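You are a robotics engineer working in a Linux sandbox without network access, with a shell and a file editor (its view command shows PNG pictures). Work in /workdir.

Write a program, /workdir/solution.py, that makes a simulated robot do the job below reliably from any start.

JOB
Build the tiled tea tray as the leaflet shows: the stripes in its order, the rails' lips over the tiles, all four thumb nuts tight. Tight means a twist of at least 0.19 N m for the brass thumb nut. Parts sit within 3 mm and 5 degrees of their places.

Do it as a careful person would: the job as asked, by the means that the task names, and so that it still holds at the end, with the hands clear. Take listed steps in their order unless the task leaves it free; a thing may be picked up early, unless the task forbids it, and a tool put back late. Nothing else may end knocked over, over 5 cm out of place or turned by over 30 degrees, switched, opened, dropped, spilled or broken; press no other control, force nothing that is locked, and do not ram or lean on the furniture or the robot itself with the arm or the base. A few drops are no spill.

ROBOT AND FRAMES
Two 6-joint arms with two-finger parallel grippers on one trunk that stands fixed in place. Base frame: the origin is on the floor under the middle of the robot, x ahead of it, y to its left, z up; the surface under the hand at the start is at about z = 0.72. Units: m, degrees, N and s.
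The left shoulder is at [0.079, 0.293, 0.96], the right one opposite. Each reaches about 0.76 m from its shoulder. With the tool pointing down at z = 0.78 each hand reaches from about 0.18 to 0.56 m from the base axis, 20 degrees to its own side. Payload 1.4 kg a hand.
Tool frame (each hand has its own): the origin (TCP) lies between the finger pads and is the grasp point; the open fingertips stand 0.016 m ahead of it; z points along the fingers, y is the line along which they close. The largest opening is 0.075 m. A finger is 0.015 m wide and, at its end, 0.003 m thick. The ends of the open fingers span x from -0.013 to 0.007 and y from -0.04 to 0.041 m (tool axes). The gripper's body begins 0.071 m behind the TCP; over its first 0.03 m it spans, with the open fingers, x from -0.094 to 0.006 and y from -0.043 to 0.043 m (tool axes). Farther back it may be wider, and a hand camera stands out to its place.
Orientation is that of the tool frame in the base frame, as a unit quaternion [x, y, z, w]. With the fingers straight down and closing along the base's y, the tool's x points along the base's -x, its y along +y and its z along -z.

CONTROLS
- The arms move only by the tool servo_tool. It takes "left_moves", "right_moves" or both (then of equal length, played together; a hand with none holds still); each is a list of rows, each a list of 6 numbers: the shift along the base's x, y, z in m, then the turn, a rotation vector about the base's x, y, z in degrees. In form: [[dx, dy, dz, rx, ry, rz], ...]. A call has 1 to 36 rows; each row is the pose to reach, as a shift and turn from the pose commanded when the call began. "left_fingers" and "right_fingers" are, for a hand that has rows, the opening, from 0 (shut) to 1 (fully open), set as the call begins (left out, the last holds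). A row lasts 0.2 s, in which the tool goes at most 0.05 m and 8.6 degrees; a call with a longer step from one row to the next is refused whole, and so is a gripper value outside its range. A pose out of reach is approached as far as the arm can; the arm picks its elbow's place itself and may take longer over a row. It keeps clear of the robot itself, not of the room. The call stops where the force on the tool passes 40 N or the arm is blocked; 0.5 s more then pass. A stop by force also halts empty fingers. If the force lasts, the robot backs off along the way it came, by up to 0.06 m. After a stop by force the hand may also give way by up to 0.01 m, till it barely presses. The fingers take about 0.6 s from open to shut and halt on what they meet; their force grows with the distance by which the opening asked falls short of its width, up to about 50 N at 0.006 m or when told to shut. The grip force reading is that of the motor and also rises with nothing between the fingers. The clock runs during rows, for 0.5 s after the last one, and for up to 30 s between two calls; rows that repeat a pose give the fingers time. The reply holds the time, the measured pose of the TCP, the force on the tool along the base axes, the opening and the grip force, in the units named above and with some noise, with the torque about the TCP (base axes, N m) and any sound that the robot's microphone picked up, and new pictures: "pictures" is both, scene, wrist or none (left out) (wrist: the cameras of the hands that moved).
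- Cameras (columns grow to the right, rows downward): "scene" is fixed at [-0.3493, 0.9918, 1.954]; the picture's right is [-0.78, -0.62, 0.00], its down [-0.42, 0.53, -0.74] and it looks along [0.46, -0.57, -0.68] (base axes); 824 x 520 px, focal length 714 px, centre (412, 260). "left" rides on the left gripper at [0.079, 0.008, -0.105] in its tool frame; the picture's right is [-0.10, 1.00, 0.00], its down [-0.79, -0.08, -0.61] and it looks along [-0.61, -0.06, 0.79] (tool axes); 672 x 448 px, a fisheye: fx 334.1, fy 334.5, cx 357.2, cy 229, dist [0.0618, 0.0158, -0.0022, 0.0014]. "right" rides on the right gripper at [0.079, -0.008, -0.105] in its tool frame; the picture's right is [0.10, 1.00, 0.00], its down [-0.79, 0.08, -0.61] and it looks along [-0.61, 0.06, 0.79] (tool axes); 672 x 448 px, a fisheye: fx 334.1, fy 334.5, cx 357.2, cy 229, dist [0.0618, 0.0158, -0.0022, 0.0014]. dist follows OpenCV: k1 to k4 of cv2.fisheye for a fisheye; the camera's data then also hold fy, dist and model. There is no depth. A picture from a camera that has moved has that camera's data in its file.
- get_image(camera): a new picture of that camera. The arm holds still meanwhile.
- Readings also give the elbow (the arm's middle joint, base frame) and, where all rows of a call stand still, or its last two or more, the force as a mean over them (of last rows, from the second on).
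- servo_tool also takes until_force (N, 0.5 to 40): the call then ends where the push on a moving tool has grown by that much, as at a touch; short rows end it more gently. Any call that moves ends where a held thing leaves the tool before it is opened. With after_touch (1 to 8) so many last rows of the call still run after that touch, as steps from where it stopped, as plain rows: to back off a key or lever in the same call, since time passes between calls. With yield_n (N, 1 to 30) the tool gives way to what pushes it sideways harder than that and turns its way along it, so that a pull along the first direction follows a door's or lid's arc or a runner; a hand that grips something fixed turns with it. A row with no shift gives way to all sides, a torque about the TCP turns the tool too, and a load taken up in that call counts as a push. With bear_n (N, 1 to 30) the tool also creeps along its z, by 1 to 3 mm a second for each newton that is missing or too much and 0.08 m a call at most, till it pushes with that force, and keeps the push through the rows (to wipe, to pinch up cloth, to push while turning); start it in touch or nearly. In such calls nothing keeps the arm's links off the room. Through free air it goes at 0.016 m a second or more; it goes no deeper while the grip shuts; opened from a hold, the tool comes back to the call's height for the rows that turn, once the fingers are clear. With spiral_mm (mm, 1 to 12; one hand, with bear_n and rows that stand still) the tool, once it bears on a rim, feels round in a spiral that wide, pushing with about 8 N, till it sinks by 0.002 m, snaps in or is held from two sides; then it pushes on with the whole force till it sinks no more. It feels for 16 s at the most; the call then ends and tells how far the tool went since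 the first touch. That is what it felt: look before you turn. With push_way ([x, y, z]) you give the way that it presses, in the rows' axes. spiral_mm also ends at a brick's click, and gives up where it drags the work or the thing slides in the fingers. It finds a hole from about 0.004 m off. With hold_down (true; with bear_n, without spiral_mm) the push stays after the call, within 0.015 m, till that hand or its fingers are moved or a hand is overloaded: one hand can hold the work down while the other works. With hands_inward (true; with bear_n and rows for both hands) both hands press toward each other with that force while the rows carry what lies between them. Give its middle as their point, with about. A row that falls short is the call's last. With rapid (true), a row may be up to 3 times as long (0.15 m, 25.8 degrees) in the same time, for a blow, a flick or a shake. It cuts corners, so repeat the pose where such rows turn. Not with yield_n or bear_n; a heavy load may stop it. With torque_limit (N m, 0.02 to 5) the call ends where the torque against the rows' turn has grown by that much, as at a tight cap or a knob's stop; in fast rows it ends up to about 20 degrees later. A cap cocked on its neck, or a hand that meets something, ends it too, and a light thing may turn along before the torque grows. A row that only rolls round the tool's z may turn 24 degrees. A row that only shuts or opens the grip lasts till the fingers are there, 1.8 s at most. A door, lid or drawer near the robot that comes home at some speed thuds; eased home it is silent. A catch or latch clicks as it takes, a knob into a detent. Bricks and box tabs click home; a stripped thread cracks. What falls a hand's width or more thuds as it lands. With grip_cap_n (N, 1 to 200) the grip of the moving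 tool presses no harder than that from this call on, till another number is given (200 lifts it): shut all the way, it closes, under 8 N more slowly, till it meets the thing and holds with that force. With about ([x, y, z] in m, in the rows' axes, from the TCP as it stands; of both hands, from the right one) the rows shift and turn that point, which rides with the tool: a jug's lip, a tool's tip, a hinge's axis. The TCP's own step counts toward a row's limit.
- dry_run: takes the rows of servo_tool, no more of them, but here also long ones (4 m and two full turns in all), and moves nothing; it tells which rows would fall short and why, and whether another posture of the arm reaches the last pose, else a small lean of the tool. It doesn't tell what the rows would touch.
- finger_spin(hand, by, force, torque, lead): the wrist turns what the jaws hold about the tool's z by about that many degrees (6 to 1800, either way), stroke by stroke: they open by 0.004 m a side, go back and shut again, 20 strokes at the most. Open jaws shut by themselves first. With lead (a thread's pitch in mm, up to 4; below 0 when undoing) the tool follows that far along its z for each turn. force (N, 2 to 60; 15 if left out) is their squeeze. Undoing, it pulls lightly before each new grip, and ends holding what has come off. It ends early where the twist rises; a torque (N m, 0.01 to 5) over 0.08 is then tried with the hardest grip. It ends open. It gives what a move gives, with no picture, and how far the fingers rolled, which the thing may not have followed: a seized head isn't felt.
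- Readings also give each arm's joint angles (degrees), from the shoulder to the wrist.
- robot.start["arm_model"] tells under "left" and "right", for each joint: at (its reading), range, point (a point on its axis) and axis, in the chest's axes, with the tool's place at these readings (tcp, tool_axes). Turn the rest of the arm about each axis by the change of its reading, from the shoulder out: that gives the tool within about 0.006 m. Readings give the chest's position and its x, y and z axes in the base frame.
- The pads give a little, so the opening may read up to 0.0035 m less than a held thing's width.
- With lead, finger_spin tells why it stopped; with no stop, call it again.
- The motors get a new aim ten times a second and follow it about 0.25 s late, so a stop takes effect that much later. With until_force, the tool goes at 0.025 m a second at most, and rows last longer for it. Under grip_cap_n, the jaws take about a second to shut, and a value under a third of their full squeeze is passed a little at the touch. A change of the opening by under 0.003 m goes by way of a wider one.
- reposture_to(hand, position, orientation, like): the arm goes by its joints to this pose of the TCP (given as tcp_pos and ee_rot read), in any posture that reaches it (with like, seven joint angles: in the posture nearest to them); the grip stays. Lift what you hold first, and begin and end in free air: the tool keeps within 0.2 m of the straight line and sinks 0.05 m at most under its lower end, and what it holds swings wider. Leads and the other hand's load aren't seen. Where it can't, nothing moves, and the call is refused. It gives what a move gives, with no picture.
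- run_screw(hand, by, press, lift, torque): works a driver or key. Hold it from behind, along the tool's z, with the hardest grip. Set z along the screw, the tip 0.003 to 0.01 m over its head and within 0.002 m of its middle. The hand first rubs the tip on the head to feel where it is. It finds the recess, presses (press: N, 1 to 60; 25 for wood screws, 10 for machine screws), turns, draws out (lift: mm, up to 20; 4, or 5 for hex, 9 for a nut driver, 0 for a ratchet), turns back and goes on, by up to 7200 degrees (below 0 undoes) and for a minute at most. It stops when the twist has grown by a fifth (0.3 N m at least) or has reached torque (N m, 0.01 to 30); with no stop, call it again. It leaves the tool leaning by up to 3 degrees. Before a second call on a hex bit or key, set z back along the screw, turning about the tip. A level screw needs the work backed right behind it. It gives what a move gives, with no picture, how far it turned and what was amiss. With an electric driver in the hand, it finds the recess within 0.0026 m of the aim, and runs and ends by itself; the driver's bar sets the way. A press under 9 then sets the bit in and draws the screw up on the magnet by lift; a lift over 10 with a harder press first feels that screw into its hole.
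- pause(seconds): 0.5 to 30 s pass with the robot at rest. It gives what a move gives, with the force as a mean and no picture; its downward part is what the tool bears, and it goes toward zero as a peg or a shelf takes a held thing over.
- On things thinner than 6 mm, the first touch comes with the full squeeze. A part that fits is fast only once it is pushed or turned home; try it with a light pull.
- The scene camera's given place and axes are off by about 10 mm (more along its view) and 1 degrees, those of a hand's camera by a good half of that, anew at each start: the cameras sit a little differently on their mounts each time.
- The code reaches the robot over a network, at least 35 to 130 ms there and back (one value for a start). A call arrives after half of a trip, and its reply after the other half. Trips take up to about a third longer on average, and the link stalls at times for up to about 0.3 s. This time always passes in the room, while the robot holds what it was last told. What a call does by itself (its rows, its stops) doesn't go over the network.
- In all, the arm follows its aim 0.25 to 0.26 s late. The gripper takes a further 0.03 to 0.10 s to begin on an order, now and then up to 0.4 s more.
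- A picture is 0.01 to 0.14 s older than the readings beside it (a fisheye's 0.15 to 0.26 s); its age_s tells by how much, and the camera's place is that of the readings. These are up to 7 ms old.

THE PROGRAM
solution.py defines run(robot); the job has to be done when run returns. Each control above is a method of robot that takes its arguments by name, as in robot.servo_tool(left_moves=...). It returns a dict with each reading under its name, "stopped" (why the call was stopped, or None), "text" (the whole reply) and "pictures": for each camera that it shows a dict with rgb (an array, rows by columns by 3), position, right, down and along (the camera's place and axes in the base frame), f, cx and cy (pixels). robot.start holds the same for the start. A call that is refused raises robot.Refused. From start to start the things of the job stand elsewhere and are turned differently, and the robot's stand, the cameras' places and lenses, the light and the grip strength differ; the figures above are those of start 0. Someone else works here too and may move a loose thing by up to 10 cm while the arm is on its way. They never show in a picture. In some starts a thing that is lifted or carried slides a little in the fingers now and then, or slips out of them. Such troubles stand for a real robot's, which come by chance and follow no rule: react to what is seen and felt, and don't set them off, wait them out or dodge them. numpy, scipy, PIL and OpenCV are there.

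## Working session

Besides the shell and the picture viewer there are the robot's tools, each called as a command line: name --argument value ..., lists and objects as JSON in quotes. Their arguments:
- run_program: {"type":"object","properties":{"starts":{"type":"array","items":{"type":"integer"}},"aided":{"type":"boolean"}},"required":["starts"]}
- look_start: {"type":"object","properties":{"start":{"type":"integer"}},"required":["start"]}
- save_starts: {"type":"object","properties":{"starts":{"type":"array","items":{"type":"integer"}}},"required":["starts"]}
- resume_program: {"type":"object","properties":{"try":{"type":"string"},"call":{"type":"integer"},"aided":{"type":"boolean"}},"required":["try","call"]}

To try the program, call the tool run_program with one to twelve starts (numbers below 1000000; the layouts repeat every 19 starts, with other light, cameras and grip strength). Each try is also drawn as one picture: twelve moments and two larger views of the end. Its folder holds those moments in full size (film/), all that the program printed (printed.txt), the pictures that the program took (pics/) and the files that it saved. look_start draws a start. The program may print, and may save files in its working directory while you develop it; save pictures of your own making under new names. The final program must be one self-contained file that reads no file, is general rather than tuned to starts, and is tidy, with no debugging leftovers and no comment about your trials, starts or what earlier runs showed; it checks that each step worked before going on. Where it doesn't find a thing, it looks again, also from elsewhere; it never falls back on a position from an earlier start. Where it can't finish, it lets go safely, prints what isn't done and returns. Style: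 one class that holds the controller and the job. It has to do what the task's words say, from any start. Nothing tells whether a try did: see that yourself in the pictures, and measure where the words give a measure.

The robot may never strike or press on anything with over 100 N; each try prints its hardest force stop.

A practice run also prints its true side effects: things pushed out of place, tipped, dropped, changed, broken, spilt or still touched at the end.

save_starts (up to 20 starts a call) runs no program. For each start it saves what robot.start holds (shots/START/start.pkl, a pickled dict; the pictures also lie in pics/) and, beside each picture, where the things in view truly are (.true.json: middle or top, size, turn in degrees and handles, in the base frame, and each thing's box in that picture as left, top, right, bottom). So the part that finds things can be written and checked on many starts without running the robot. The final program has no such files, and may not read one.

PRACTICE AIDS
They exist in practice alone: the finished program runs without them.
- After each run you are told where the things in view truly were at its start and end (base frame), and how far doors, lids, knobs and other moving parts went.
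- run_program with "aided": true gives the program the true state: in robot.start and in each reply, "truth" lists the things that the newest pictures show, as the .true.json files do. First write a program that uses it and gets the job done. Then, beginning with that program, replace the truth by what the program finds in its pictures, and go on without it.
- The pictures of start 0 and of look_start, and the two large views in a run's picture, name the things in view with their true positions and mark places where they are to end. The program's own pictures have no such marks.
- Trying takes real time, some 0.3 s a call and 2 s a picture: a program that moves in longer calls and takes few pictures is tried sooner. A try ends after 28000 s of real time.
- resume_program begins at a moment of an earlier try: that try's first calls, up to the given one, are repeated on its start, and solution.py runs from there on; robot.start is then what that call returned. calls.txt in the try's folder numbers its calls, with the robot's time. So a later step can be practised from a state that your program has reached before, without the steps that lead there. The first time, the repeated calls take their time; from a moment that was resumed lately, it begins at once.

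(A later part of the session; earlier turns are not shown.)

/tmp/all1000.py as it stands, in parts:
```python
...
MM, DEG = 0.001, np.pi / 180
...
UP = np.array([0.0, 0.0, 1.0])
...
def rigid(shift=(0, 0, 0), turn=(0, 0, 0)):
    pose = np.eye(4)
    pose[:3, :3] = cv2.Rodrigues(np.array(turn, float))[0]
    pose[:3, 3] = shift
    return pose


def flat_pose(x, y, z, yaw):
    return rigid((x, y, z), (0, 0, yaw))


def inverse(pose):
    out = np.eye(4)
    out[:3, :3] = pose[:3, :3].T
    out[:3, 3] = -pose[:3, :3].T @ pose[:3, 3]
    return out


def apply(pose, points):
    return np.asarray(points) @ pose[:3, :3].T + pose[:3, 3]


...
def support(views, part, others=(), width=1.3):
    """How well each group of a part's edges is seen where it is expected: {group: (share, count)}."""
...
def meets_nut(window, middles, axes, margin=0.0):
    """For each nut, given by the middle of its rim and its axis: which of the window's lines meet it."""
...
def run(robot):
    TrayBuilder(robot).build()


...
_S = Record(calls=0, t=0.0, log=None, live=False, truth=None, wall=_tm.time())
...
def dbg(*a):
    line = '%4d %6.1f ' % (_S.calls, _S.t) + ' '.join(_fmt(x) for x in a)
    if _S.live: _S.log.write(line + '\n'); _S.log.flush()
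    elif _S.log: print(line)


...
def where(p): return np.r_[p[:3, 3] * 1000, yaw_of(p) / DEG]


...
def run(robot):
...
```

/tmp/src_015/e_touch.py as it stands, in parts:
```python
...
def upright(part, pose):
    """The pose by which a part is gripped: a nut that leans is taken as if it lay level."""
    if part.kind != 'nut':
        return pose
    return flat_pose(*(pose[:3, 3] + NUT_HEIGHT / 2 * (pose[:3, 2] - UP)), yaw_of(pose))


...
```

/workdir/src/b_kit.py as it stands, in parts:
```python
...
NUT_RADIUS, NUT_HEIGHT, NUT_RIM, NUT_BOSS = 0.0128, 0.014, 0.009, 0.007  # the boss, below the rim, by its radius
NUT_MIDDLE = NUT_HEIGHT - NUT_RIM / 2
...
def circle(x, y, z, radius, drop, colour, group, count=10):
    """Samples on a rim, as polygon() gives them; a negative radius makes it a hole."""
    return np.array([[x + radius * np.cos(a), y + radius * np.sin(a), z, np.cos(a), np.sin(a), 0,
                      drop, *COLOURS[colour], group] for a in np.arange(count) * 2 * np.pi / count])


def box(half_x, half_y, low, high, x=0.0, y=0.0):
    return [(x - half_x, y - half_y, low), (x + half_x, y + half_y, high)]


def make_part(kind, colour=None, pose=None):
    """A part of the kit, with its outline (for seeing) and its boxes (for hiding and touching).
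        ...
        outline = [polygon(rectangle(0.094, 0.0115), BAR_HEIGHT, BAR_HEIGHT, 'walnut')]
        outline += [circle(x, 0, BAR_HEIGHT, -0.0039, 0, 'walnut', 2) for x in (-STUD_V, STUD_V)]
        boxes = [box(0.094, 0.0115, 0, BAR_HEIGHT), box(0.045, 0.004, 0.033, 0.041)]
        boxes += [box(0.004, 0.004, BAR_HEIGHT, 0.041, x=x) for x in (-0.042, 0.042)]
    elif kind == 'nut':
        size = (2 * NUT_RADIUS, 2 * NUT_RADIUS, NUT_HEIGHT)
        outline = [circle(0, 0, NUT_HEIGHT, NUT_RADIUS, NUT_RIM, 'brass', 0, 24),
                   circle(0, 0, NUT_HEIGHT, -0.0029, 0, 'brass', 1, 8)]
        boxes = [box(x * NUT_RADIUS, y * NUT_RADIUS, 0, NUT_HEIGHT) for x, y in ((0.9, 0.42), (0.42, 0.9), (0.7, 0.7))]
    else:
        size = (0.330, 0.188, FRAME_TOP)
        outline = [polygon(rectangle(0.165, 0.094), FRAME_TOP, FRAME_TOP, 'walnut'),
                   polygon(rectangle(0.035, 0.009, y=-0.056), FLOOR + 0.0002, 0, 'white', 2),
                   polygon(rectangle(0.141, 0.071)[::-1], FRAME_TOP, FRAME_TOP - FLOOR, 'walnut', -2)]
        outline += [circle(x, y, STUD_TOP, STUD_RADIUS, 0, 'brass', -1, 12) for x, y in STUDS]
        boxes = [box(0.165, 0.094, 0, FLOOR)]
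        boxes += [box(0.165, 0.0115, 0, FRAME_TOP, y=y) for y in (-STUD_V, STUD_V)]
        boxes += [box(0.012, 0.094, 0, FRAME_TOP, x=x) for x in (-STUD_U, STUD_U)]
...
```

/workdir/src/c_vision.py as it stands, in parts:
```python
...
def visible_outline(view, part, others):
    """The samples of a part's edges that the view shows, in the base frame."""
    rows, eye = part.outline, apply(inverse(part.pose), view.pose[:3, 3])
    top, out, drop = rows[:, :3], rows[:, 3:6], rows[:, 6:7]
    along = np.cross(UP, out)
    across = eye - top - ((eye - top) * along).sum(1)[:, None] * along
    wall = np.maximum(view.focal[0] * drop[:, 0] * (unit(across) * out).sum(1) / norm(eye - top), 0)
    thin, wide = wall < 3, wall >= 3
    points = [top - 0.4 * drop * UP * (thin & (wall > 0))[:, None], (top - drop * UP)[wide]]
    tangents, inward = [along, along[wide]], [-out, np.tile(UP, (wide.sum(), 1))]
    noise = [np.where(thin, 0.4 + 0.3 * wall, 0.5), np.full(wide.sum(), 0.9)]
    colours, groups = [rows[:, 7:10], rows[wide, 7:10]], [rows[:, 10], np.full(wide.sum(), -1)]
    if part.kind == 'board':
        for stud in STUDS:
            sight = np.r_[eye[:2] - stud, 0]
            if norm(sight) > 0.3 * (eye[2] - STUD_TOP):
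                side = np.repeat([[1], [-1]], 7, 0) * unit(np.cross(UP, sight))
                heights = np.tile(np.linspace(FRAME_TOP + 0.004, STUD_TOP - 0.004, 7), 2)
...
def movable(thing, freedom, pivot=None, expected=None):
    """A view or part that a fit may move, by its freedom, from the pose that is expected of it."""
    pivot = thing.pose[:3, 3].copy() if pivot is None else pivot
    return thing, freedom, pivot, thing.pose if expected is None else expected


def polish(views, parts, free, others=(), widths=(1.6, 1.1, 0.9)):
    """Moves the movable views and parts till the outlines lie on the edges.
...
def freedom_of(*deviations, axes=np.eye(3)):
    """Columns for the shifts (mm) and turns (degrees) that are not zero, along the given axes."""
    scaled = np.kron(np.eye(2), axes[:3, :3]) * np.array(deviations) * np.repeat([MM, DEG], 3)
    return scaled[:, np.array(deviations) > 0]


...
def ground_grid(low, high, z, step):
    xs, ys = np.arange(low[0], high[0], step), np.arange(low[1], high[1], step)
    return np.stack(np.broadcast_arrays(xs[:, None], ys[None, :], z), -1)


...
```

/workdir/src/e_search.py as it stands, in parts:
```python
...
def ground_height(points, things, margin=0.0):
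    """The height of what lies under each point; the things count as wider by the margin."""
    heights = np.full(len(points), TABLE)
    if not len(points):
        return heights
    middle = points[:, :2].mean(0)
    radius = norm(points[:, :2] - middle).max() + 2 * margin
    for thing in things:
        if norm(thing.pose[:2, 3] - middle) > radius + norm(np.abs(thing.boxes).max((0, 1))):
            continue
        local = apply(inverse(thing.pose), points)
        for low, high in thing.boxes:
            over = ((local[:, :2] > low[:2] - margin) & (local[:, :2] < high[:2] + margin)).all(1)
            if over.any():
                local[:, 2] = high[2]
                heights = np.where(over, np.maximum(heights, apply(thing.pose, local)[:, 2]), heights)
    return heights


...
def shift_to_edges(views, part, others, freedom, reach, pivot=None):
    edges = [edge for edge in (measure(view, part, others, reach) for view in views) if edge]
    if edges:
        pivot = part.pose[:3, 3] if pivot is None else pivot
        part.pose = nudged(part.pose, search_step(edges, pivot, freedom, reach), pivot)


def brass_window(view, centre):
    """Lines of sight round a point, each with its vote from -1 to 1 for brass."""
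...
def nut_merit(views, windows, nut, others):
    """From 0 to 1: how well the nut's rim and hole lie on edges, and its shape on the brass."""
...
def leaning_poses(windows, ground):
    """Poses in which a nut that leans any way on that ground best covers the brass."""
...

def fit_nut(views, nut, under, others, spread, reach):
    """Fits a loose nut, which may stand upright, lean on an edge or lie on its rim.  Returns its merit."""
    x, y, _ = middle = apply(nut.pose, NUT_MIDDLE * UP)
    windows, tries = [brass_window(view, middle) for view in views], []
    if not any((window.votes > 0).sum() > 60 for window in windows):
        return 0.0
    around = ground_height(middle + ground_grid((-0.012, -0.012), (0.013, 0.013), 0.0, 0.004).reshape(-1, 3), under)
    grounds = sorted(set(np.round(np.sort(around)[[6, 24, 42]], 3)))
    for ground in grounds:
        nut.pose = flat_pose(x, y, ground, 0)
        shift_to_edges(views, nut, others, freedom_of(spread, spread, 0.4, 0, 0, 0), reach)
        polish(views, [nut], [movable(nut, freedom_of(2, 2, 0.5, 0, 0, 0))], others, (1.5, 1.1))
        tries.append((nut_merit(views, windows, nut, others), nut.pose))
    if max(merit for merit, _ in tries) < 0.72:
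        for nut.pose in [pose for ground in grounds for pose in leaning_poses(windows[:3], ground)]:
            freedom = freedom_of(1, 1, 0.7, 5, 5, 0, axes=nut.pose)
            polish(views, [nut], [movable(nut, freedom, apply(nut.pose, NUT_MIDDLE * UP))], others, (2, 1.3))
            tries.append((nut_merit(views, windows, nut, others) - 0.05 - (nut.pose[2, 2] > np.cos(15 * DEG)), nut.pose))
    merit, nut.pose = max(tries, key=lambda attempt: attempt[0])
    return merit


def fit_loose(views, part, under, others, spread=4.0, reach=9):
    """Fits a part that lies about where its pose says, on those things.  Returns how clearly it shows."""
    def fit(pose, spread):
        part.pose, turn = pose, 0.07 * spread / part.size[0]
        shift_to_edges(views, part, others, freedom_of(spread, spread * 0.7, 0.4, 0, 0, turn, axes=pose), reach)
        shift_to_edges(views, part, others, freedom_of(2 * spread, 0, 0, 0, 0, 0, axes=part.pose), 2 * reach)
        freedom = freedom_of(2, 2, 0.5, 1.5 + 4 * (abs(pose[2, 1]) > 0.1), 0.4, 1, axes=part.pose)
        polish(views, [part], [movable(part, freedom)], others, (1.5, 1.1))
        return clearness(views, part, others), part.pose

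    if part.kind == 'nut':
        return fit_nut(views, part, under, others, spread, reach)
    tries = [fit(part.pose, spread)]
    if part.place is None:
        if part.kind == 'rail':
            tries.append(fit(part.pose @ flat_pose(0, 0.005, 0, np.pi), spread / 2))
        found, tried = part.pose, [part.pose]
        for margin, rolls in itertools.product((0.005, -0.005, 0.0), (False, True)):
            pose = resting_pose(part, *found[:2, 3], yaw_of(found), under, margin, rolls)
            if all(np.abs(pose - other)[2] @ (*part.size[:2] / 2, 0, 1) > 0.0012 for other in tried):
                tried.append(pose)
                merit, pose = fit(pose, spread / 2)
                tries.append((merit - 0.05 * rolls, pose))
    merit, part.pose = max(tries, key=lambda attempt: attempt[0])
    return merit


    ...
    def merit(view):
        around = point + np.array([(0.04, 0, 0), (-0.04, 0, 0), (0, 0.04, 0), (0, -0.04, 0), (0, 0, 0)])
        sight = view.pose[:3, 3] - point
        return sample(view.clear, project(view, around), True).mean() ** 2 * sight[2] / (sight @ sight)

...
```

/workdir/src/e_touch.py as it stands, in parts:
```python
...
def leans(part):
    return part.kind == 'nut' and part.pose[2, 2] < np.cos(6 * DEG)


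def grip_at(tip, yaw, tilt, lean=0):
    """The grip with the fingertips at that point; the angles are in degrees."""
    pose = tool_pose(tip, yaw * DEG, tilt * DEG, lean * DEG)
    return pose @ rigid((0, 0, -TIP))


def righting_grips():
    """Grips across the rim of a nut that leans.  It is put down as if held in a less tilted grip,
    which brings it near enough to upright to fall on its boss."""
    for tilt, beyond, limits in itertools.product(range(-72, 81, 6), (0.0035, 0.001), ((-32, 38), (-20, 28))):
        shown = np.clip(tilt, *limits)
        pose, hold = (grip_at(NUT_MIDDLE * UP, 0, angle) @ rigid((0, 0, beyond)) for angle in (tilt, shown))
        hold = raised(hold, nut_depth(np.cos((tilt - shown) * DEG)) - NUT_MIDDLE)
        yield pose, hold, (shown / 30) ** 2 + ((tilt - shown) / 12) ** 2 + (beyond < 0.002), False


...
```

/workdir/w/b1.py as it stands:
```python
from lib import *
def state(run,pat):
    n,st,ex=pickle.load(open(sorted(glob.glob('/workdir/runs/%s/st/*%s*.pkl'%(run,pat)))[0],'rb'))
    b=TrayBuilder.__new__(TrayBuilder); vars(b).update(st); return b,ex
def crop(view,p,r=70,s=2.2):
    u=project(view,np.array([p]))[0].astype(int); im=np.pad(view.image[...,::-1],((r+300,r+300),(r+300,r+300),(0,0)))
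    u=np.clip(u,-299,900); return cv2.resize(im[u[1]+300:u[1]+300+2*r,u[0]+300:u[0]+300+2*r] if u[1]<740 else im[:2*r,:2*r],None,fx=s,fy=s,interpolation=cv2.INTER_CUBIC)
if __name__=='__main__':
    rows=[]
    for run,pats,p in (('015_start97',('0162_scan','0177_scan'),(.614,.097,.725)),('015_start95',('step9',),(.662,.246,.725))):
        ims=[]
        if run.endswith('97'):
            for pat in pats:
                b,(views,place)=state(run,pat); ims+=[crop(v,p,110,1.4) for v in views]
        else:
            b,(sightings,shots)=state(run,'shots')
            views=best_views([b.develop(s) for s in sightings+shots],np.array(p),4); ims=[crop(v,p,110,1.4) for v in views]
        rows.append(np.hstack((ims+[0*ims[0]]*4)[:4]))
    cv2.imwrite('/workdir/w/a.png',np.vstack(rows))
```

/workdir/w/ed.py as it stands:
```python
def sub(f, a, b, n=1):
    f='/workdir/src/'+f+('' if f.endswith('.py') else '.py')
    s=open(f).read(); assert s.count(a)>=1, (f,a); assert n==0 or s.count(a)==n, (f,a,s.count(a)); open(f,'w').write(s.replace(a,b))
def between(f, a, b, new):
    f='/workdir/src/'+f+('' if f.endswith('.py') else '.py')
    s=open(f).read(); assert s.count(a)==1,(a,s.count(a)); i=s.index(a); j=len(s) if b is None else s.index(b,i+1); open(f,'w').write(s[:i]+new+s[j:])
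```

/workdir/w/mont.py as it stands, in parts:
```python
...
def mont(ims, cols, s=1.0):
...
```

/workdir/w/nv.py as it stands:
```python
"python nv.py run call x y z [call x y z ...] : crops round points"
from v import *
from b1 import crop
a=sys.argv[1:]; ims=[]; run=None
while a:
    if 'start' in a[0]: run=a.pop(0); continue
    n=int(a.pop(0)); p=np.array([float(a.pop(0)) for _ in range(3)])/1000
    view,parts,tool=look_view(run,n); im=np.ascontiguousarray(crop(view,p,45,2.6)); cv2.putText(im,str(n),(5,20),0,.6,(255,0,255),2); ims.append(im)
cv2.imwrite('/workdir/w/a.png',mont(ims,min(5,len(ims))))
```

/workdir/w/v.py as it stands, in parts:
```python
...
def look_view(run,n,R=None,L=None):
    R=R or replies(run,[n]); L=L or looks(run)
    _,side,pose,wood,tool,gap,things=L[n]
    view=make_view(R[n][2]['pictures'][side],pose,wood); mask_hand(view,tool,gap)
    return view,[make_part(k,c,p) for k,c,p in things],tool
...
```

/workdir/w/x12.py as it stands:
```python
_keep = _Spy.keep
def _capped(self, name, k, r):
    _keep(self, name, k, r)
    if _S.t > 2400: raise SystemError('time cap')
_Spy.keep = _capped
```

View /workdir/w/a.png

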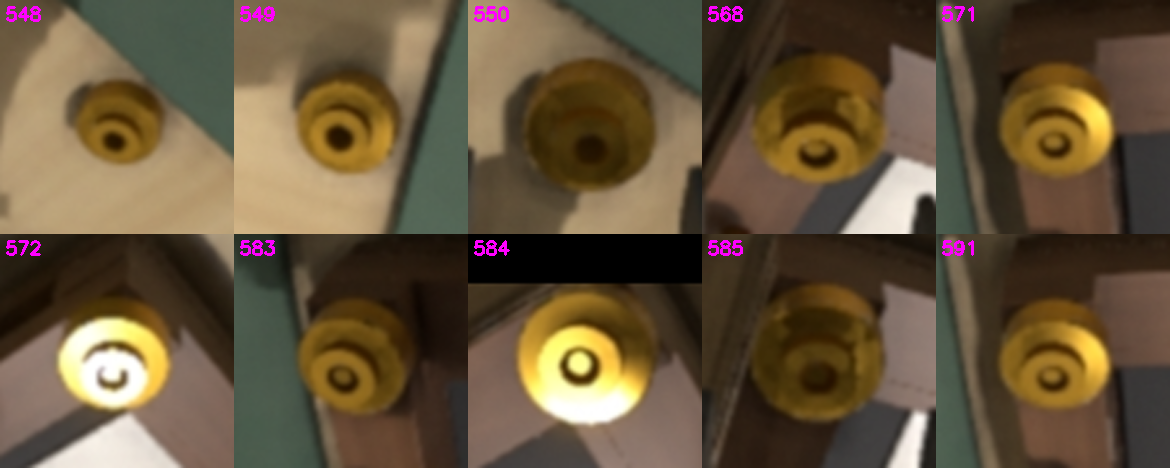

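```bash
cd /workdir; cp -r src src_017; cat w/ed.py; cat > w/e1.py <<'E'
from ed import *
sub('b_kit.py','''        boxes = [box(x * NUT_RADIUS, y * NUT_RADIUS, 0, NUT_HEIGHT) for x, y in ((0.9, 0.42), (0.42, 0.9), (0.7, 0.7))]
''','''        boxes = [box(x * NUT_RADIUS, y * NUT_RADIUS, NUT_HEIGHT - NUT_RIM, NUT_HEIGHT)
                 for x, y in ((0.9, 0.42), (0.42, 0.9), (0.7, 0.7))] + [box(0.005, 0.005, 0, NUT_HEIGHT)]
''')
sub('b_kit.py','''def box(half_x''','''NUT_UNDERSIDE = np.vstack([circle(0, 0, NUT_HEIGHT - NUT_RIM, NUT_RADIUS, -NUT_RIM, 'brass', 0, 24),
                           circle(0, 0, 0, -0.0029, 0, 'brass', 1, 8)])


def box(half_x''')
sub('c_vision.py','''    rows, eye = part.outline, apply(inverse(part.pose), view.pose[:3, 3])
''','''    eye = apply(inverse(part.pose), view.pose[:3, 3])
    rows = NUT_UNDERSIDE if part.kind == 'nut' and eye[2] < 0 else part.outline
''')
sub('c_vision.py','view.focal[0] * drop[:, 0] *','view.focal[0] * np.abs(drop[:, 0]) *')
sub('c_vision.py','[-out, np.tile(UP, (wide.sum(), 1))]','[-out, np.sign(drop[wide]) * UP]')
sub('e_search.py','''                local[:, 2] = high[2]
''','''                local[:, 2] = high[2] if thing.pose[2, 2] > 0 else low[2]
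''')
between('e_search.py','def fit_nut(','def fit_loose(','''def fit_nut(views, nut, under, others, spread, reach):
    """Fits a loose nut and returns its merit.  It may stand upright or upside down, lean on an edge or
    lie on its rim.  One view can't tell these apart, so there it is taken to lie as it did."""
    def fit(pose, spread):
        nut.pose, tilt = pose, 5 * (abs(pose[2, 2]) < 1 - 1e-9)
        if spread:
            shift_to_edges(views, nut, others, freedom_of(spread, spread, 0.4, 0, 0, 0), reach)
        freedom = freedom_of(1.5, 1.5, 0.6, tilt, tilt, 0, axes=nut.pose)
        polish(views, [nut], [movable(nut, freedom, apply(nut.pose, NUT_MIDDLE * UP))], others, (1.7, 1.2))
        return nut_merit(views, windows, nut, others), nut.pose

    x, y, _ = middle = apply(nut.pose, NUT_MIDDLE * UP)
    windows = [brass_window(view, middle) for view in views]
    if not any((window.votes > 0).sum() > 60 for window in windows):
        return 0.0
    if len(views) == 1:
        return fit(nut.pose, spread)[0]
    around = ground_height(middle + ground_grid((-0.012, -0.012), (0.013, 0.013), 0.0, 0.004).reshape(-1, 3), under)
    grounds = sorted(set(np.round(np.sort(around)[[6, 24, 42]], 3)))
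    tries = [fit(flat_pose(x, y, ground, 0), spread) for ground in grounds]
    if max(merit for merit, _ in tries) < 0.75:
        for ground in grounds:
            odd = [fit(rigid((x, y, ground + NUT_HEIGHT), (np.pi, 0, 0)), spread)]
            odd += [fit(pose, 0) for pose in leaning_poses(windows[:3], ground)]
            tries += [(merit - 0.05, pose) for merit, pose in odd if pose[2, 2] < np.cos(15 * DEG)]
    dbg('   nut', sorted(((round(float(m), 2), round(np.arccos(np.clip(p[2, 2], -1, 1)) / DEG), round(p[2, 3] / MM)) for m, p in tries), reverse=True)[:5])  #dbg
    merit, nut.pose = max(tries, key=lambda attempt: attempt[0])
    return merit


''')
sub('e_touch.py','range(-72, 81, 6)','range(-156, 157, 6)')
E
cd w; python e1.py; cd ..; python build.py w/x12.py; cat > w/c6.py <<'E'
from v import *
from b1 import state
import time, lib, solution
solution._S.log=True
def show(p): return '%s tilt %.0f'%(np.round(apply(p.pose,NUT_MIDDLE*UP)*1000,1),np.arccos(np.clip(p.pose[2,2],-1,1))/DEG)
def test(run,calls,p,pose=None):
    mats=state(run,'step2')[0].mats
    V=[look_view(run,n) for n in calls]; t=time.time(); nut=make_part('nut',pose=flat_pose(*np.array(p)/1000,0) if pose is None else pose)
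    things=[q for q in V[0][1] if q.kind!='nut']
    m=fit_loose([v[0] for v in V],nut,mats+things,things,*((2.0,12) if len(V)==1 else ())); print(run[-3:],calls,'%.2f'%m,show(nut),'%.1fs'%(time.time()-t)); return nut.pose
if __name__=='__main__':
    p=test('017_start112',(548,549),(446,-458,720)); test('017_start112',(550,),0,p)
    test('017_start112',(550,),(446,-458,720))
    p=test('017_start111',(447,448),(335,-492,720))
    for n in range(447,453): test('017_start111',(n,),0,p)
    test('017_start111',(449,450),(335,-492,720))
    test('017_start111',(448,),(335,-492,720)); test('017_start111',(447,),(335,-492,720))
    for c in ((517,518),(525,526)): p=test('015_start98',c,(291.5,-316,720))
    test('015_start98',(527,),0,p); p=test('015_start98',(541,542),(395,43,740)); test('015_start98',(538,),0,p)
E
cd w; head -20 lib.py; OMP_NUM_THREADS=1 python c6.py
```

```text
def sub(f, a, b, n=1):
    f='/workdir/src/'+f+('' if f.endswith('.py') else '.py')
    s=open(f).read(); assert s.count(a)>=1, (f,a); assert n==0 or s.count(a)==n, (f,a,s.count(a)); open(f,'w').write(s.replace(a,b))
def between(f, a, b, new):
    f='/workdir/src/'+f+('' if f.endswith('.py') else '.py')
    s=open(f).read(); assert s.count(a)==1,(a,s.count(a)); i=s.index(a); j=len(s) if b is None else s.index(b,i+1); open(f,'w').write(s[:i]+new+s[j:])
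2591 lines
import sys,glob,pickle,json,time,os
sys.path.insert(0,'/workdir/w')
_src=''.join(open(_f).read() for _f in sorted(glob.glob('/workdir/src/[a-z]_*.py'))); open('/tmp/all%d.py'%os.getuid(),'w').write(_src)
exec(compile(_src,'/tmp/all%d.py'%os.getuid(),'exec'))
from mont import mont
from geo import load, truth
np.set_printoptions(suppress=True,precision=2,linewidth=190)
def show_rgb(view,gain=150):
    return (255*np.clip(balanced(view,view.image)[...,::-1]*np.array([.72,1,1.18])*gain/255,0,1)**.75).astype(np.uint8)
def draw(view,parts,scale=1,others=(),gain=150,mask=True):
    im=show_rgb(view,gain)
    if mask:
        cs,_=cv2.findContours(view.clear,cv2.RETR_LIST,cv2.CHAIN_APPROX_NONE); cv2.drawContours(im,cs,-1,(255,120,0),1)
    im=cv2.resize(im,None,fx=scale,fy=scale,interpolation=cv2.INTER_CUBIC)
    for p in parts:
        e=measure(view,p,[q for q in (*parts,*others) if q is not p],3)
        if e is None: continue
        w,_=agreement(e,1.3)
        for u,k in zip(project(view,e.points),w):
            cv2.circle(im,tuple(np.round(((u+.5)*scale-.5)*16).astype(int).tolist()),int(14+5*scale),(0,255,0) if k>.35 else (0,0,255),-1,cv2.LINE_AA,4)
112 (548, 549) 0.82 [ 447.3 -459.2  724.5] tilt 180 0.5s
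112 (550,) 0.70 [ 447.4 -459.   724.8] tilt 180 0.0s
112 (550,) 0.52 [ 446.1 -457.4  728.3] tilt 0 0.0s
111 (447, 448) 0.68 [ 335.1 -492.1  732.6] tilt 34 0.4s
111 (447,) 0.68 [ 334.8 -491.9  732.7] tilt 35 0.0s
111 (448,) 0.79 [ 335.1 -492.1  733.1] tilt 35 0.0s
111 (449,) 0.63 [ 334.9 -492.4  732.6] tilt 35 0.0s
111 (450,) 0.68 [ 334.6 -492.1  732.8] tilt 34 0.0s
111 (451,) 0.63 [ 335.  -492.4  732.4] tilt 34 0.0s
111 (452,) 0.78 [ 334.9 -492.2  733. ] tilt 35 0.0s
111 (449, 450) 0.53 [ 334.4 -492.1  732.7] tilt 42 0.4s
111 (448,) 0.35 [ 332.6 -492.3  729.5] tilt 0 0.0s
111 (447,) 0.20 [ 335.5 -491.4  729.4] tilt 0 0.0s
t98 (517, 518) 0.49 [ 291.1 -315.   732.6] tilt 45 0.8s
t98 (525, 526) 0.59 [ 290.9 -312.7  731.8] tilt 89 0.9s
t98 (527,) 0.68 [ 291.2 -313.2  731.4] tilt 90 0.0s
t98 (541, 542) 0.29 [393.4  43.7 754.1] tilt 91 0.5s
t98 (538,) 0.56 [393.8  42.9 755. ] tilt 92 0.0s
```

```bash
cd /workdir/w; sed -i 's/^import time, lib, solution/import time, lib/; s/^solution._S.log=True/lib._S.log=True/' c6.py; OMP_NUM_THREADS=1 python c6.py | cut -c1-150 | tail -22;  python nv.py 015_start98 517 291 -316 730 518 291 -316 730 525 291 -316 730 526 291 -316 730 527 291 -316 730  535 395 43 750 538 395 43 750 541 395 43 750 542 395 43 750
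```

```text
112 (550,) 0.70 [ 447.4 -459.   724.8] tilt 180 0.0s
112 (550,) 0.52 [ 446.1 -457.4  728.3] tilt 0 0.0s
   0    0.0    nut [(0.68, 34, 725), (0.67, 35, 725), (0.49, 34, 725), (0.36, 41, 725), (0.25, 0, 720)]
111 (447, 448) 0.68 [ 335.1 -492.1  732.6] tilt 34 0.5s
111 (447,) 0.68 [ 334.8 -491.9  732.7] tilt 35 0.0s
111 (448,) 0.79 [ 335.1 -492.1  733.1] tilt 35 0.0s
111 (449,) 0.63 [ 334.9 -492.4  732.6] tilt 35 0.0s
111 (450,) 0.68 [ 334.6 -492.1  732.8] tilt 34 0.0s
111 (451,) 0.63 [ 335.  -492.4  732.4] tilt 34 0.0s
111 (452,) 0.78 [ 334.9 -492.2  733. ] tilt 35 0.0s
   0    0.0    nut [(0.53, 42, 726), (0.41, 46, 726), (0.39, 45, 726), (0.36, 25, 724), (0.32, 0, 721)]
111 (449, 450) 0.53 [ 334.4 -492.1  732.7] tilt 42 0.5s
111 (448,) 0.35 [ 332.6 -492.3  729.5] tilt 0 0.0s
111 (447,) 0.20 [ 335.5 -491.4  729.4] tilt 0 0.0s
   0    0.0    nut [(0.49, 45, 726), (0.49, 43, 725), (0.38, 24, 724), (0.36, 0, 720), (0.35, 180, 741)]
t98 (517, 518) 0.49 [ 291.1 -315.   732.6] tilt 45 0.8s
   0    0.0    nut [(0.59, 89, 732), (0.5, 90, 733), (0.37, 41, 724), (0.35, 38, 725), (0.34, 42, 725)]
t98 (525, 526) 0.59 [ 290.9 -312.7  731.8] tilt 89 0.7s
t98 (527,) 0.68 [ 291.2 -313.2  731.4] tilt 90 0.0s
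   0    0.0    nut [(0.29, 91, 754), (0.24, 86, 753), (0.24, 0, 740), (0.22, 95, 755), (0.18, 180, 754)]
t98 (541, 542) 0.29 [393.4  43.7 754.1] tilt 91 0.4s
t98 (538,) 0.56 [393.8  42.9 755. ] tilt 92 0.0s
```

View /workdir/w/a.png

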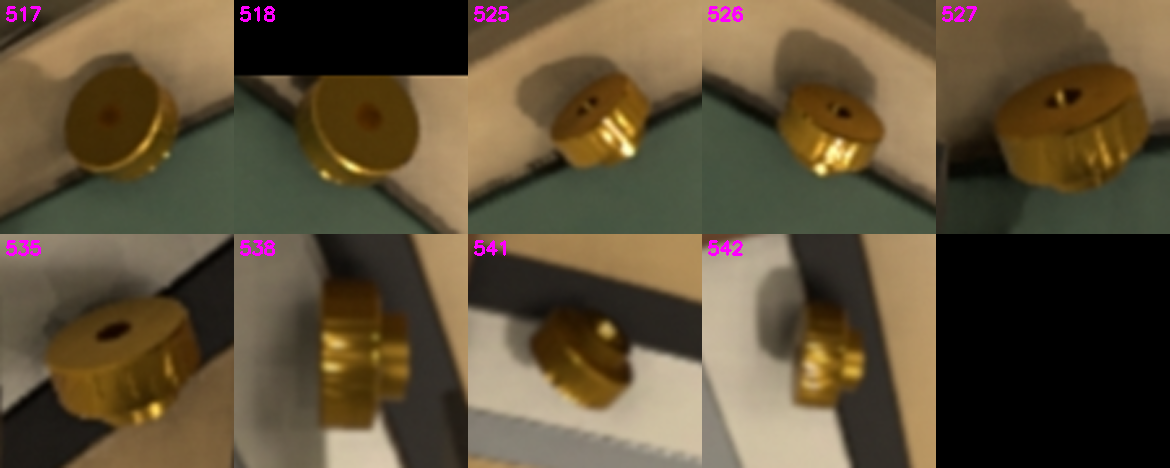

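```bash
cd /workdir/w; cat > c7.py <<'E'
from c6 import *
lib._S.log=None
def comp(run,calls,pose):
    V=[look_view(run,n) for n in calls]; nut=make_part('nut',pose=pose); others=[q for q in V[0][1] if q.kind!='nut']; views=[v[0] for v in V]
    middle,axis=apply(nut.pose,[NUT_MIDDLE*UP]),nut.pose[None,:3,2]; ims=[]
    for v in views:
        w=brass_window(v,middle[0]); core,body,hull=(meets_nut(w,middle,axis,m)[0] for m in (-0.003,0,0.003))
        print('    fit %.2f'%((w.votes[body&~core].sum()-w.votes[hull&~body].sum())/(hull&~core).sum()),support([v],nut,others))
        n=int(np.sqrt(len(w.votes))); im=np.repeat(((w.votes.reshape(n,n)+1)*100).astype(np.uint8)[...,None],3,2); im[...,2]=np.where(body.reshape(n,n),255,im[...,2])
        ims.append(cv2.resize(im,None,fx=6,fy=6,interpolation=cv2.INTER_NEAREST))
    return ims
ims=[]
for run,c,p in (('015_start98',(517,518),(291.5,-316,720)),('015_start98',(525,526),(291.5,-316,720)),('015_start98',(541,542),(395,43,740)),('017_start111',(449,450),(335,-492,720)),('017_start112',(548,549),(446,-458,720))):
    ims+=comp(run,c,test(run,c,p))
cv2.imwrite('a.png',mont(ims,5))
E
OMP_NUM_THREADS=1 python c7.py | sed 's/np.float64//g' | sed -E 's/([0-9]\.[0-9][0-9])[0-9]+/\1/g'
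```

```text
t98 (517, 518) 0.49 [ 291.1 -315.   732.6] tilt 45 0.9s
    fit 0.89 {0: ((0.53), 24), 1: ((0.33), 8)}
    fit 0.62 {0: ((0.71), 18), 1: ((0.37), 8)}
t98 (525, 526) 0.59 [ 290.9 -312.7  731.8] tilt 89 1.0s
    fit 0.77 {0: ((0.64), 24), 1: ((0.58), 8)}
    fit 0.85 {0: ((0.64), 24), 1: ((0.49), 8)}
t98 (541, 542) 0.29 [393.4  43.7 754.1] tilt 91 0.5s
    fit 0.65 {0: ((0.37), 20), 1: ((0.36), 8)}
    fit 0.62 {0: ((0.24), 24), 1: ((0.37), 8)}
111 (449, 450) 0.53 [ 334.4 -492.1  732.7] tilt 42 0.4s
    fit 0.86 {0: ((0.56), 24), 1: ((0.20), 8)}
    fit 0.82 {0: ((0.56), 24), 1: ((0.59), 8)}
112 (548, 549) 0.82 [ 447.3 -459.2  724.5] tilt 180 0.4s
    fit 0.82 {0: ((0.81), 24), 1: ((0.89), 8)}
    fit 0.86 {0: ((0.87), 24), 1: ((0.79), 8)}
```

View /workdir/w/a.png

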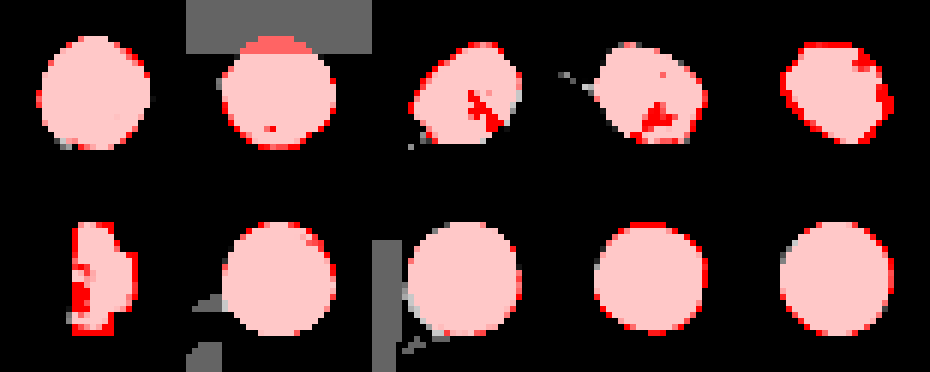

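```bash
cd /workdir/w; cat > e2.py <<'E'
from ed import *
between('e_search.py','def nut_merit(','def leaning_poses(','''def covers_brass(windows, nut):
    """Up to 1: how well the nut's shape lies on the brass in the windows."""
    middle, axis, fits = apply(nut.pose, [NUT_MIDDLE * UP]), nut.pose[None, :3, 2], []
    for window in windows:
        core, body, hull = (meets_nut(window, middle, axis, margin)[0] for margin in (-0.003, 0, 0.003))
        fits.append((window.votes[body & ~core].sum() - window.votes[hull & ~body].sum()) / max((hull & ~core).sum(), 1))
    return np.mean(fits)


def nut_merit(views, windows, nut, others):
    """From 0 to 1: how well the nut's rim and hole lie on edges, and its shape on the brass."""
    groups = support(views, nut, others)
    rim, hole = (groups.get(group, groups.get(0, (0, 0)))[0] for group in (0, 1))
    return (0.15 + 0.55 * rim + 0.3 * hole) * np.clip(covers_brass(windows, nut) + 0.15, 0, 1.05)


''')
between('e_search.py','def fit_nut(','def fit_loose(','''def leans(part):
    return part.kind == 'nut' and part.pose[2, 2] < np.cos(6 * DEG)


def fit_nut(views, nut, under, others, spread, reach):
    """Fits a loose nut and returns its merit.  It may stand upright or upside down, lean on an edge or
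    lie on its rim.  One view can't tell these apart: there it lies as it did, or is plainly upright."""
    def fit(pose, spread):
        nut.pose, tilt = pose, 5 * (abs(pose[2, 2]) < 1 - 1e-9)
        if spread:
            shift_to_edges(views, nut, others, freedom_of(spread, spread, 0.4, 0, 0, 0), reach)
        freedom = freedom_of(1.5, 1.5, 0.6, tilt, tilt, 0, axes=nut.pose)
        polish(views, [nut], [movable(nut, freedom, apply(nut.pose, NUT_MIDDLE * UP))], others, (1.7, 1.2))
        return nut_merit(views, windows, nut, others), nut.pose

    x, y, _ = middle = apply(nut.pose, NUT_MIDDLE * UP)
    windows, before = [brass_window(view, middle) for view in views], nut.pose
    if not any((window.votes > 0).sum() > 60 for window in windows):
        return 0.0
    around = ground_height(middle + ground_grid((-0.012, -0.012), (0.013, 0.013), 0.0, 0.004).reshape(-1, 3), under)
    grounds = sorted(set(np.round(np.sort(around)[[6, 24, 42]], 3)))
    tries = [fit(flat_pose(x, y, ground, 0), spread) for ground in grounds]
    if len(views) == 1:
        tries = [fit(before, spread)] + [(merit, pose) for merit, pose in tries if merit > 0.7]
    elif max(merit for merit, _ in tries) < 0.75:
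        for ground in grounds:
            odd = [fit(rigid((x, y, ground + NUT_HEIGHT), (np.pi, 0, 0)), spread)]
            odd += [fit(pose, 0) for pose in leaning_poses(windows[:3], ground)]
            tries += [(merit - 0.05, pose) for merit, pose in odd if pose[2, 2] < np.cos(15 * DEG)]
        dbg('   nut', sorted(((round(float(m), 2), round(np.arccos(np.clip(p[2, 2], -1, 1)) / DEG), round(p[2, 3] / MM)) for m, p in tries), reverse=True)[:5])  #dbg
    merit, nut.pose = max(tries, key=lambda attempt: attempt[0])
    return max(merit, 0.8 * covers_brass(windows, nut) * leans(nut))


''')
between('e_touch.py','def leans(','def grip_at(','')
E
python e2.py; OMP_NUM_THREADS=1 python c6.py | grep -v nut | cut -c1-150; cd ..; for r in "113 178 193" "117 226 242"; do set -- $r; echo; awk -v a=$2 -v b=$3 '$1>=a && $1<=b' runs/017_start$1/log.txt | cut -c1-190; done
```

```text
112 (548, 549) 0.82 [ 447.3 -459.2  724.5] tilt 180 0.5s
112 (550,) 0.74 [ 447.4 -459.   724.8] tilt 180 0.0s
112 (550,) 0.52 [ 446.1 -457.4  728.3] tilt 0 0.0s
111 (447, 448) 0.69 [ 335.1 -492.1  732.6] tilt 34 0.4s
111 (447,) 0.72 [ 334.8 -491.9  732.7] tilt 35 0.0s
111 (448,) 0.79 [ 335.1 -492.1  733.1] tilt 35 0.0s
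111 (449,) 0.71 [ 334.9 -492.4  732.6] tilt 35 0.0s
111 (450,) 0.68 [ 334.6 -492.1  732.8] tilt 34 0.0s
111 (451,) 0.73 [ 335.  -492.4  732.4] tilt 34 0.0s
111 (452,) 0.78 [ 334.9 -492.2  733. ] tilt 35 0.0s
111 (449, 450) 0.67 [ 334.4 -492.1  732.7] tilt 42 0.4s
111 (448,) 0.35 [ 332.6 -492.3  729.5] tilt 0 0.0s
111 (447,) 0.20 [ 335.5 -491.4  729.4] tilt 0 0.0s
t98 (517, 518) 0.61 [ 291.1 -315.   732.6] tilt 45 0.8s
t98 (525, 526) 0.64 [ 290.9 -312.7  731.8] tilt 89 0.8s
t98 (527,) 0.71 [ 291.2 -313.2  731.4] tilt 90 0.1s
t98 (541, 542) 0.52 [393.4  43.7 754.1] tilt 91 0.5s
t98 (538,) 0.65 [393.8  42.9 755. ] tilt 92 0.0s

 178  435.3    . l [348.6 -33.9 763.5 1.8] lag [-0.8 0.4 0.1 0.1 -0.4 -0.0] F [-1.9 3.4 0.0] Mz 0.01 G 52 gap 15.1   PIC 
 178  435.3 look [0.2 0.5 -0.5 0.1 0.1 0.0] fix [2.2 1.0 -0.3 0.0 0.1 0.1] share 0.70 held 0.88 [-18.1 0.1 21.7] [-0.0 -0.1 0.0]
 178  435.3 line_up [-0.4 -2.5 -0.2 0.1 -0.4 0.1]
 179  436.5    . l [350.1 -33.2 763.3 1.9] lag [0.3 -1.0 -0.3 0.2 -0.2 0.1] F [-3.3 3.6 -0.1] Mz -0.02 G 52 gap 15.1   PIC 
 179  436.5 firm [-1.5 -1.5 0.1 0.0 -0.0 -0.3] fix [0.7 -0.6 -0.2 0.0 0.1 -0.2] share 0.71 held 0.86 [-18.1 0.1 21.7] [0.0 -0.1 0.0]
 179  436.5 line_up [-0.5 -3.4 -0.5 0.2 0.0 -0.1]
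 180  437.8    . l [349.2 -29.4 762.0 2.0] lag [-0.9 0.1 -2.0 0.2 0.2 0.2] F [-0.7 0.1 -1.6] Mz -0.01 G 52 gap 15.1   PIC 
 180  437.8 firm [-0.0 -0.1 -0.3 0.0 -0.0 -0.0] fix [0.7 -0.6 -0.5 0.1 0.1 -0.2] share 0.71 held 0.87 [-18.1 0.2 22.0] [0.0 0.0 0.0]
 180  437.8 line_up [-1.2 0.4 -2.5 0.1 0.3 0.0]
 181  439.2    . l [350.4 -29.4 764.0 2.0] lag [-0.8 0.3 -1.9 0.1 -0.0 0.2] F [2.4 -2.7 -0.8] Mz -0.02 G 52 gap 15.1   PIC 
 181  439.2 firm [-0.0 0.3 -0.0 -0.1 0.2 0.0] fix [0.7 -0.3 -0.5 -0.0 0.2 -0.2] share 0.71 held 0.85 [-18.1 0.2 21.9] [0.0 0.0 -0.0]
 181  439.2 line_up [-0.1 0.6 -0.2 -0.2 0.0 0.0]
 182  440.4    . l [351.9 -29.8 761.3 2.1] lag [0.5 0.4 -0.5 0.1 0.1 0.3] F [-4.0 2.9 0.2] Mz 0.02 G 52 gap 15.1    
 182  440.4 down [-3.8 1.3]
 183  441.4    . l [350.8 -30.1 759.8 1.7] lag [0.4 0.3 -0.2 0.2 0.1 -0.0] F [-0.1 -0.1 0.5] Mz 0.01 G 52 gap 15.1    
 183  441.4 down [-4.9 -0.2]
 184  443.0    . l [355.9 -30.7 760.4 1.5] lag [-1.4 -0.5 0.4 0.1 0.2 -0.1] F [-4.7 3.4 0.6] Mz 0.02 G 52 gap 15.1   PIC 
 184  443.0 firm [-0.2 -0.2 0.5 0.0 -0.1 0.0] fix [0.4 -0.5 -0.0 0.0 0.1 -0.1] share 0.71 held 0.89 [-18.0 0.1 21.6] [-0.0 -0.1 0.0]
 184  443.0 line_up [-0.2 -0.9 1.1 0.1 0.4 -0.4]
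 185  444.3    . l [355.7 -30.3 758.6 1.8] lag [-1.5 -0.7 -0.4 -0.4 0.1 -0.1] F [3.8 -4.6 1.3] Mz -0.01 G 52 gap 15.1   PIC 
 185  444.3 firm [-0.1 0.0 -0.1 0.1 0.2 -0.1] fix [0.3 -0.5 -0.2 0.1 0.3 -0.2] share 0.71 held 0.89 [-17.9 0.0 21.4] [-0.0 -0.1 0.0]
 185  444.3 line_up [-0.2 -0.5 -0.3 -0.4 0.1 -0.2]
 185  444.3 insert [-0.3 -0.5 -0.2 -0.4 -0.0 -0.2] [-0.3 -0.1]
 186  445.9    . l [355.7 -29.9 758.4 1.7] lag [-1.5 -0.3 -0.6 -0.0 -0.1 -0.2] F [1.0 -0.5 0.1] Mz -0.02 G 0 gap 21.9    
 187  447.8    . l [355.1 -28.9 781.5 1.7] lag [-0.7 1.0 -2.9 0.0 0.0 -0.0] F [-0.1 0.3 -1.1] Mz 0.02 G 0 gap 21.9   PIC 
 187  447.8 look [0.4 0.2 -0.3 -0.1 -0.1 0.1] fix [0.9 -0.4 -0.4 -0.0 0.2 -0.1] share 0.74 focus 0.91 [378.4 -31.8 730.0 1.6] tilt 0.00
 187  447.8 TILE 7 merit 0.91 [0.6 -0.6 0.0 0.0 0.0 -0.1]
 187  447.8 STEP 9 tile 9
 188  452.1    . l [460.3 289.1 777.1 1.2] lag [1.0 0.7 2.8 -0.0 -0.1 0.2] F [-3.3 1.0 1.3] Mz 0.02 G 0 gap 40.8   PIC 
 188  452.1 look [0.0 1.0 0.2 -0.0 0.1 0.1] fix [0.0 1.0 0.2 -0.0 0.1 0.1] share 0.54 focus 0.18 [495.4 295.5 728.0 -0.5] tilt 0.00
 188  452.1 TROUBLE the tile is not where it was
 189  453.9    . l [460.5 289.3 777.0 0.9] lag [1.2 0.9 1.7 -0.1 -0.2 -0.0] F [-1.1 0.4 0.1] Mz 0.03 G 0 gap 49.1    
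 190  455.3    . l [460.5 289.2 804.7 0.8] lag [-0.4 -0.2 -1.7 -0.0 0.2 -0.1] F [0.1 0.2 -1.3] Mz -0.02 G 0 gap 49.1    
 191  458.4    . l [465.2 289.2 845.2 -30.2] lag [-2.2 1.0 -1.6 0.4 0.0 0.3] F [3.2 0.0 -0.3] Mz 0.01 G 38 gap 0.2   PIC 
 191  458.4 look [0.4 1.3 -1.2 -0.1 0.0 -0.0] fix [0.4 1.3 -1.2 -0.1 0.0 -0.0] share 0.80
 192  462.4    . l [477.8 269.5 846.1 28.7] lag [-0.0 1.0 -1.9 -0.2 -0.1 -0.3] F [2.3 -0.3 0.2] Mz -0.02 G 39 gap 0.2   PIC 
 192  462.4 look [-0.9 -0.8 1.9 0.2 0.2 0.1] fix [-0.5 0.4 0.7 0.1 0.2 0.1] share 0.82
 192  462.4 scan [495.4 295.5 720.0] found missing [('tile', 'beige')]
 193  477.2    . l [259.9 327.7 845.7 -20.8] lag [1.4 1.7 -2.0 0.0 -0.0 0.3] F [2.2 -0.6 -0.5] Mz 0.02 G 38 gap 0.2   PIC 
 193  477.2 look [0.5 0.5 -0.2 0.0 -0.0 0.1] fix [0.5 0.5 -0.2 0.0 -0.0 0.1] share 0.78

 226  554.1    . l [643.4 375.4 737.7 -67.5] lag [-0.2 0.0 5.8 -0.1 -0.0 0.4] F [-6.4 -1.0 7.9] Mz 0.01 G 58 gap 15.4    
 226  554.1 gripped tile-grey gap 15.40 of 16.00
 227  555.2    . l [642.5 375.8 751.2 -67.5] lag [-0.8 0.4 -1.5 0.0 0.0 0.0] F [10.0 1.8 -2.5] Mz -0.02 G 57 gap 15.4    
 228  559.5    . l [391.9 65.3 776.8 -28.4] lag [-0.3 -0.5 -1.2 0.0 0.1 -0.2] F [-0.6 -0.5 0.6] Mz 0.03 G 58 gap 15.3   PIC 
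 228  559.5 look [0.5 -1.8 -0.4 0.1 0.2 -0.1] fix [0.5 -1.8 -0.4 0.1 0.2 -0.1] share 0.68 held 0.54 [43.9 0.3 22.0] [-0.1 16.6 0.5]
 229  561.2    . l [393.4 65.7 761.4 -27.9] lag [1.3 -1.0 0.6 0.3 -0.0 -0.3] F [0.6 -1.3 3.4] Mz 0.02 G 59 gap 15.2    
 230  562.9    . l [393.6 66.1 761.1 -27.7] lag [1.5 -0.6 0.3 0.3 -0.0 -0.1] F [-0.9 0.2 0.5] Mz 0.00 G 0 gap 27.1    
 231  564.6    . l [394.4 65.7 786.0 -27.8] lag [0.7 -0.7 -1.2 0.2 -0.2 -0.1] F [0.9 -0.9 -0.5] Mz -0.02 G 0 gap 27.1   PIC 
 231  564.6 look [0.6 1.2 -0.1 0.0 0.1 0.3] fix [1.1 -0.6 -0.5 0.1 0.4 0.2] share 0.69 focus 0.76 [428.2 39.9 740.0 150.5] tilt 0.00
 232  567.7    . l [411.9 55.0 790.0 -28.8] lag [0.8 0.6 2.8 0.1 -0.3 0.2] F [-0.5 0.7 0.6] Mz 0.02 G 0 gap 27.1   PIC 
 232  567.7 look [-0.1 -0.8 0.5 -0.0 -0.1 -0.3] fix [1.1 -1.3 -0.2 0.1 0.3 -0.1] share 0.70 focus 0.83 [428.4 40.1 740.0 150.5] tilt 0.00
 232  567.7 PLAN tile-grey [428.4 40.1 740.0 150.5] left cost 0.30 off -22.23 rot [0.0 -8.0 0.0] spot None
 233  569.8    . l [411.9 54.4 759.3 -28.8] lag [0.6 -0.6 -1.4 0.1 -0.3 -0.0] F [0.4 -0.7 0.4] Mz 0.03 G 0 gap 27.1    
 234  570.7    . l [411.2 54.7 760.8 -28.8] lag [0.4 -0.8 -1.0 0.5 -0.2 -0.1] F [-2.4 0.8 1.3] Mz -0.04 G 0 gap 27.1    
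 235  572.1    . l [411.2 54.6 760.6 -28.8] lag [0.4 -0.9 -1.2 0.5 -0.2 -0.1] F [-1.0 -0.2 1.3] Mz -0.02 G 58 gap 14.8    
 235  572.1 gripped tile-grey gap 14.80 of 16.00
 236  573.3    . l [411.0 55.4 772.7 -28.8] lag [-0.2 0.6 -2.9 0.1 0.1 0.0] F [0.9 -0.5 -2.0] Mz 0.02 G 58 gap 14.8    
 237  575.1    . l [412.4 6.1 813.7 -13.5] lag [0.0 -0.0 -0.0 0.0 0.0 0.0] F [7.3 -5.1 -2.0] Mz 0.05 G 41 gap 0.0 stopped in row 7 (left hand): the held thing left the tool; the commanded po
 237  575.1 TROUBLE the left hand was stopped
 238  577.2    . l [412.3 6.3 813.8 -13.4] lag [-0.1 0.2 0.1 -0.0 0.0 0.1] F [-3.6 2.8 -0.1] Mz 0.01 G 0 gap 7.8    
 239  578.4    . l [413.4 8.4 838.4 -13.4] lag [1.0 1.8 -1.2 0.0 0.2 -0.0] F [0.1 -0.7 -1.4] Mz -0.01 G 0 gap 7.8    
 240  582.8    . l [262.0 483.4 948.0 42.6] lag [-1.3 1.1 -0.6 -0.0 0.0 0.1] F [1.2 1.2 1.4] Mz -0.01 G 0 gap 7.8    
 241  587.9    . r [412.2 15.7 844.4 9.0] lag [-1.3 1.9 0.5 0.3 -0.0 0.5] F [-3.0 -2.7 -0.1] Mz 0.03 G 44 gap 0.3   PIC 
 241  587.9 look [0.6 -0.0 0.7 -0.0 0.3 -0.0] fix [0.6 -0.0 0.7 -0.0 0.3 -0.0] share 0.75
 242  591.7    . r [416.0 -6.1 844.4 69.4] lag [0.1 -1.3 1.6 0.2 -0.0 0.1] F [-1.2 0.0 0.2] Mz -0.02 G 45 gap 0.3   PIC 
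 242  591.7 look [-0.1 -0.5 -0.2 0.0 -0.0 0.1] fix [0.5 -0.5 0.4 0.0 0.2 0.1] share 0.69
 242  591.7 scan [428.9 -2.9 720.0] found missing [('tile', 'grey')]
```

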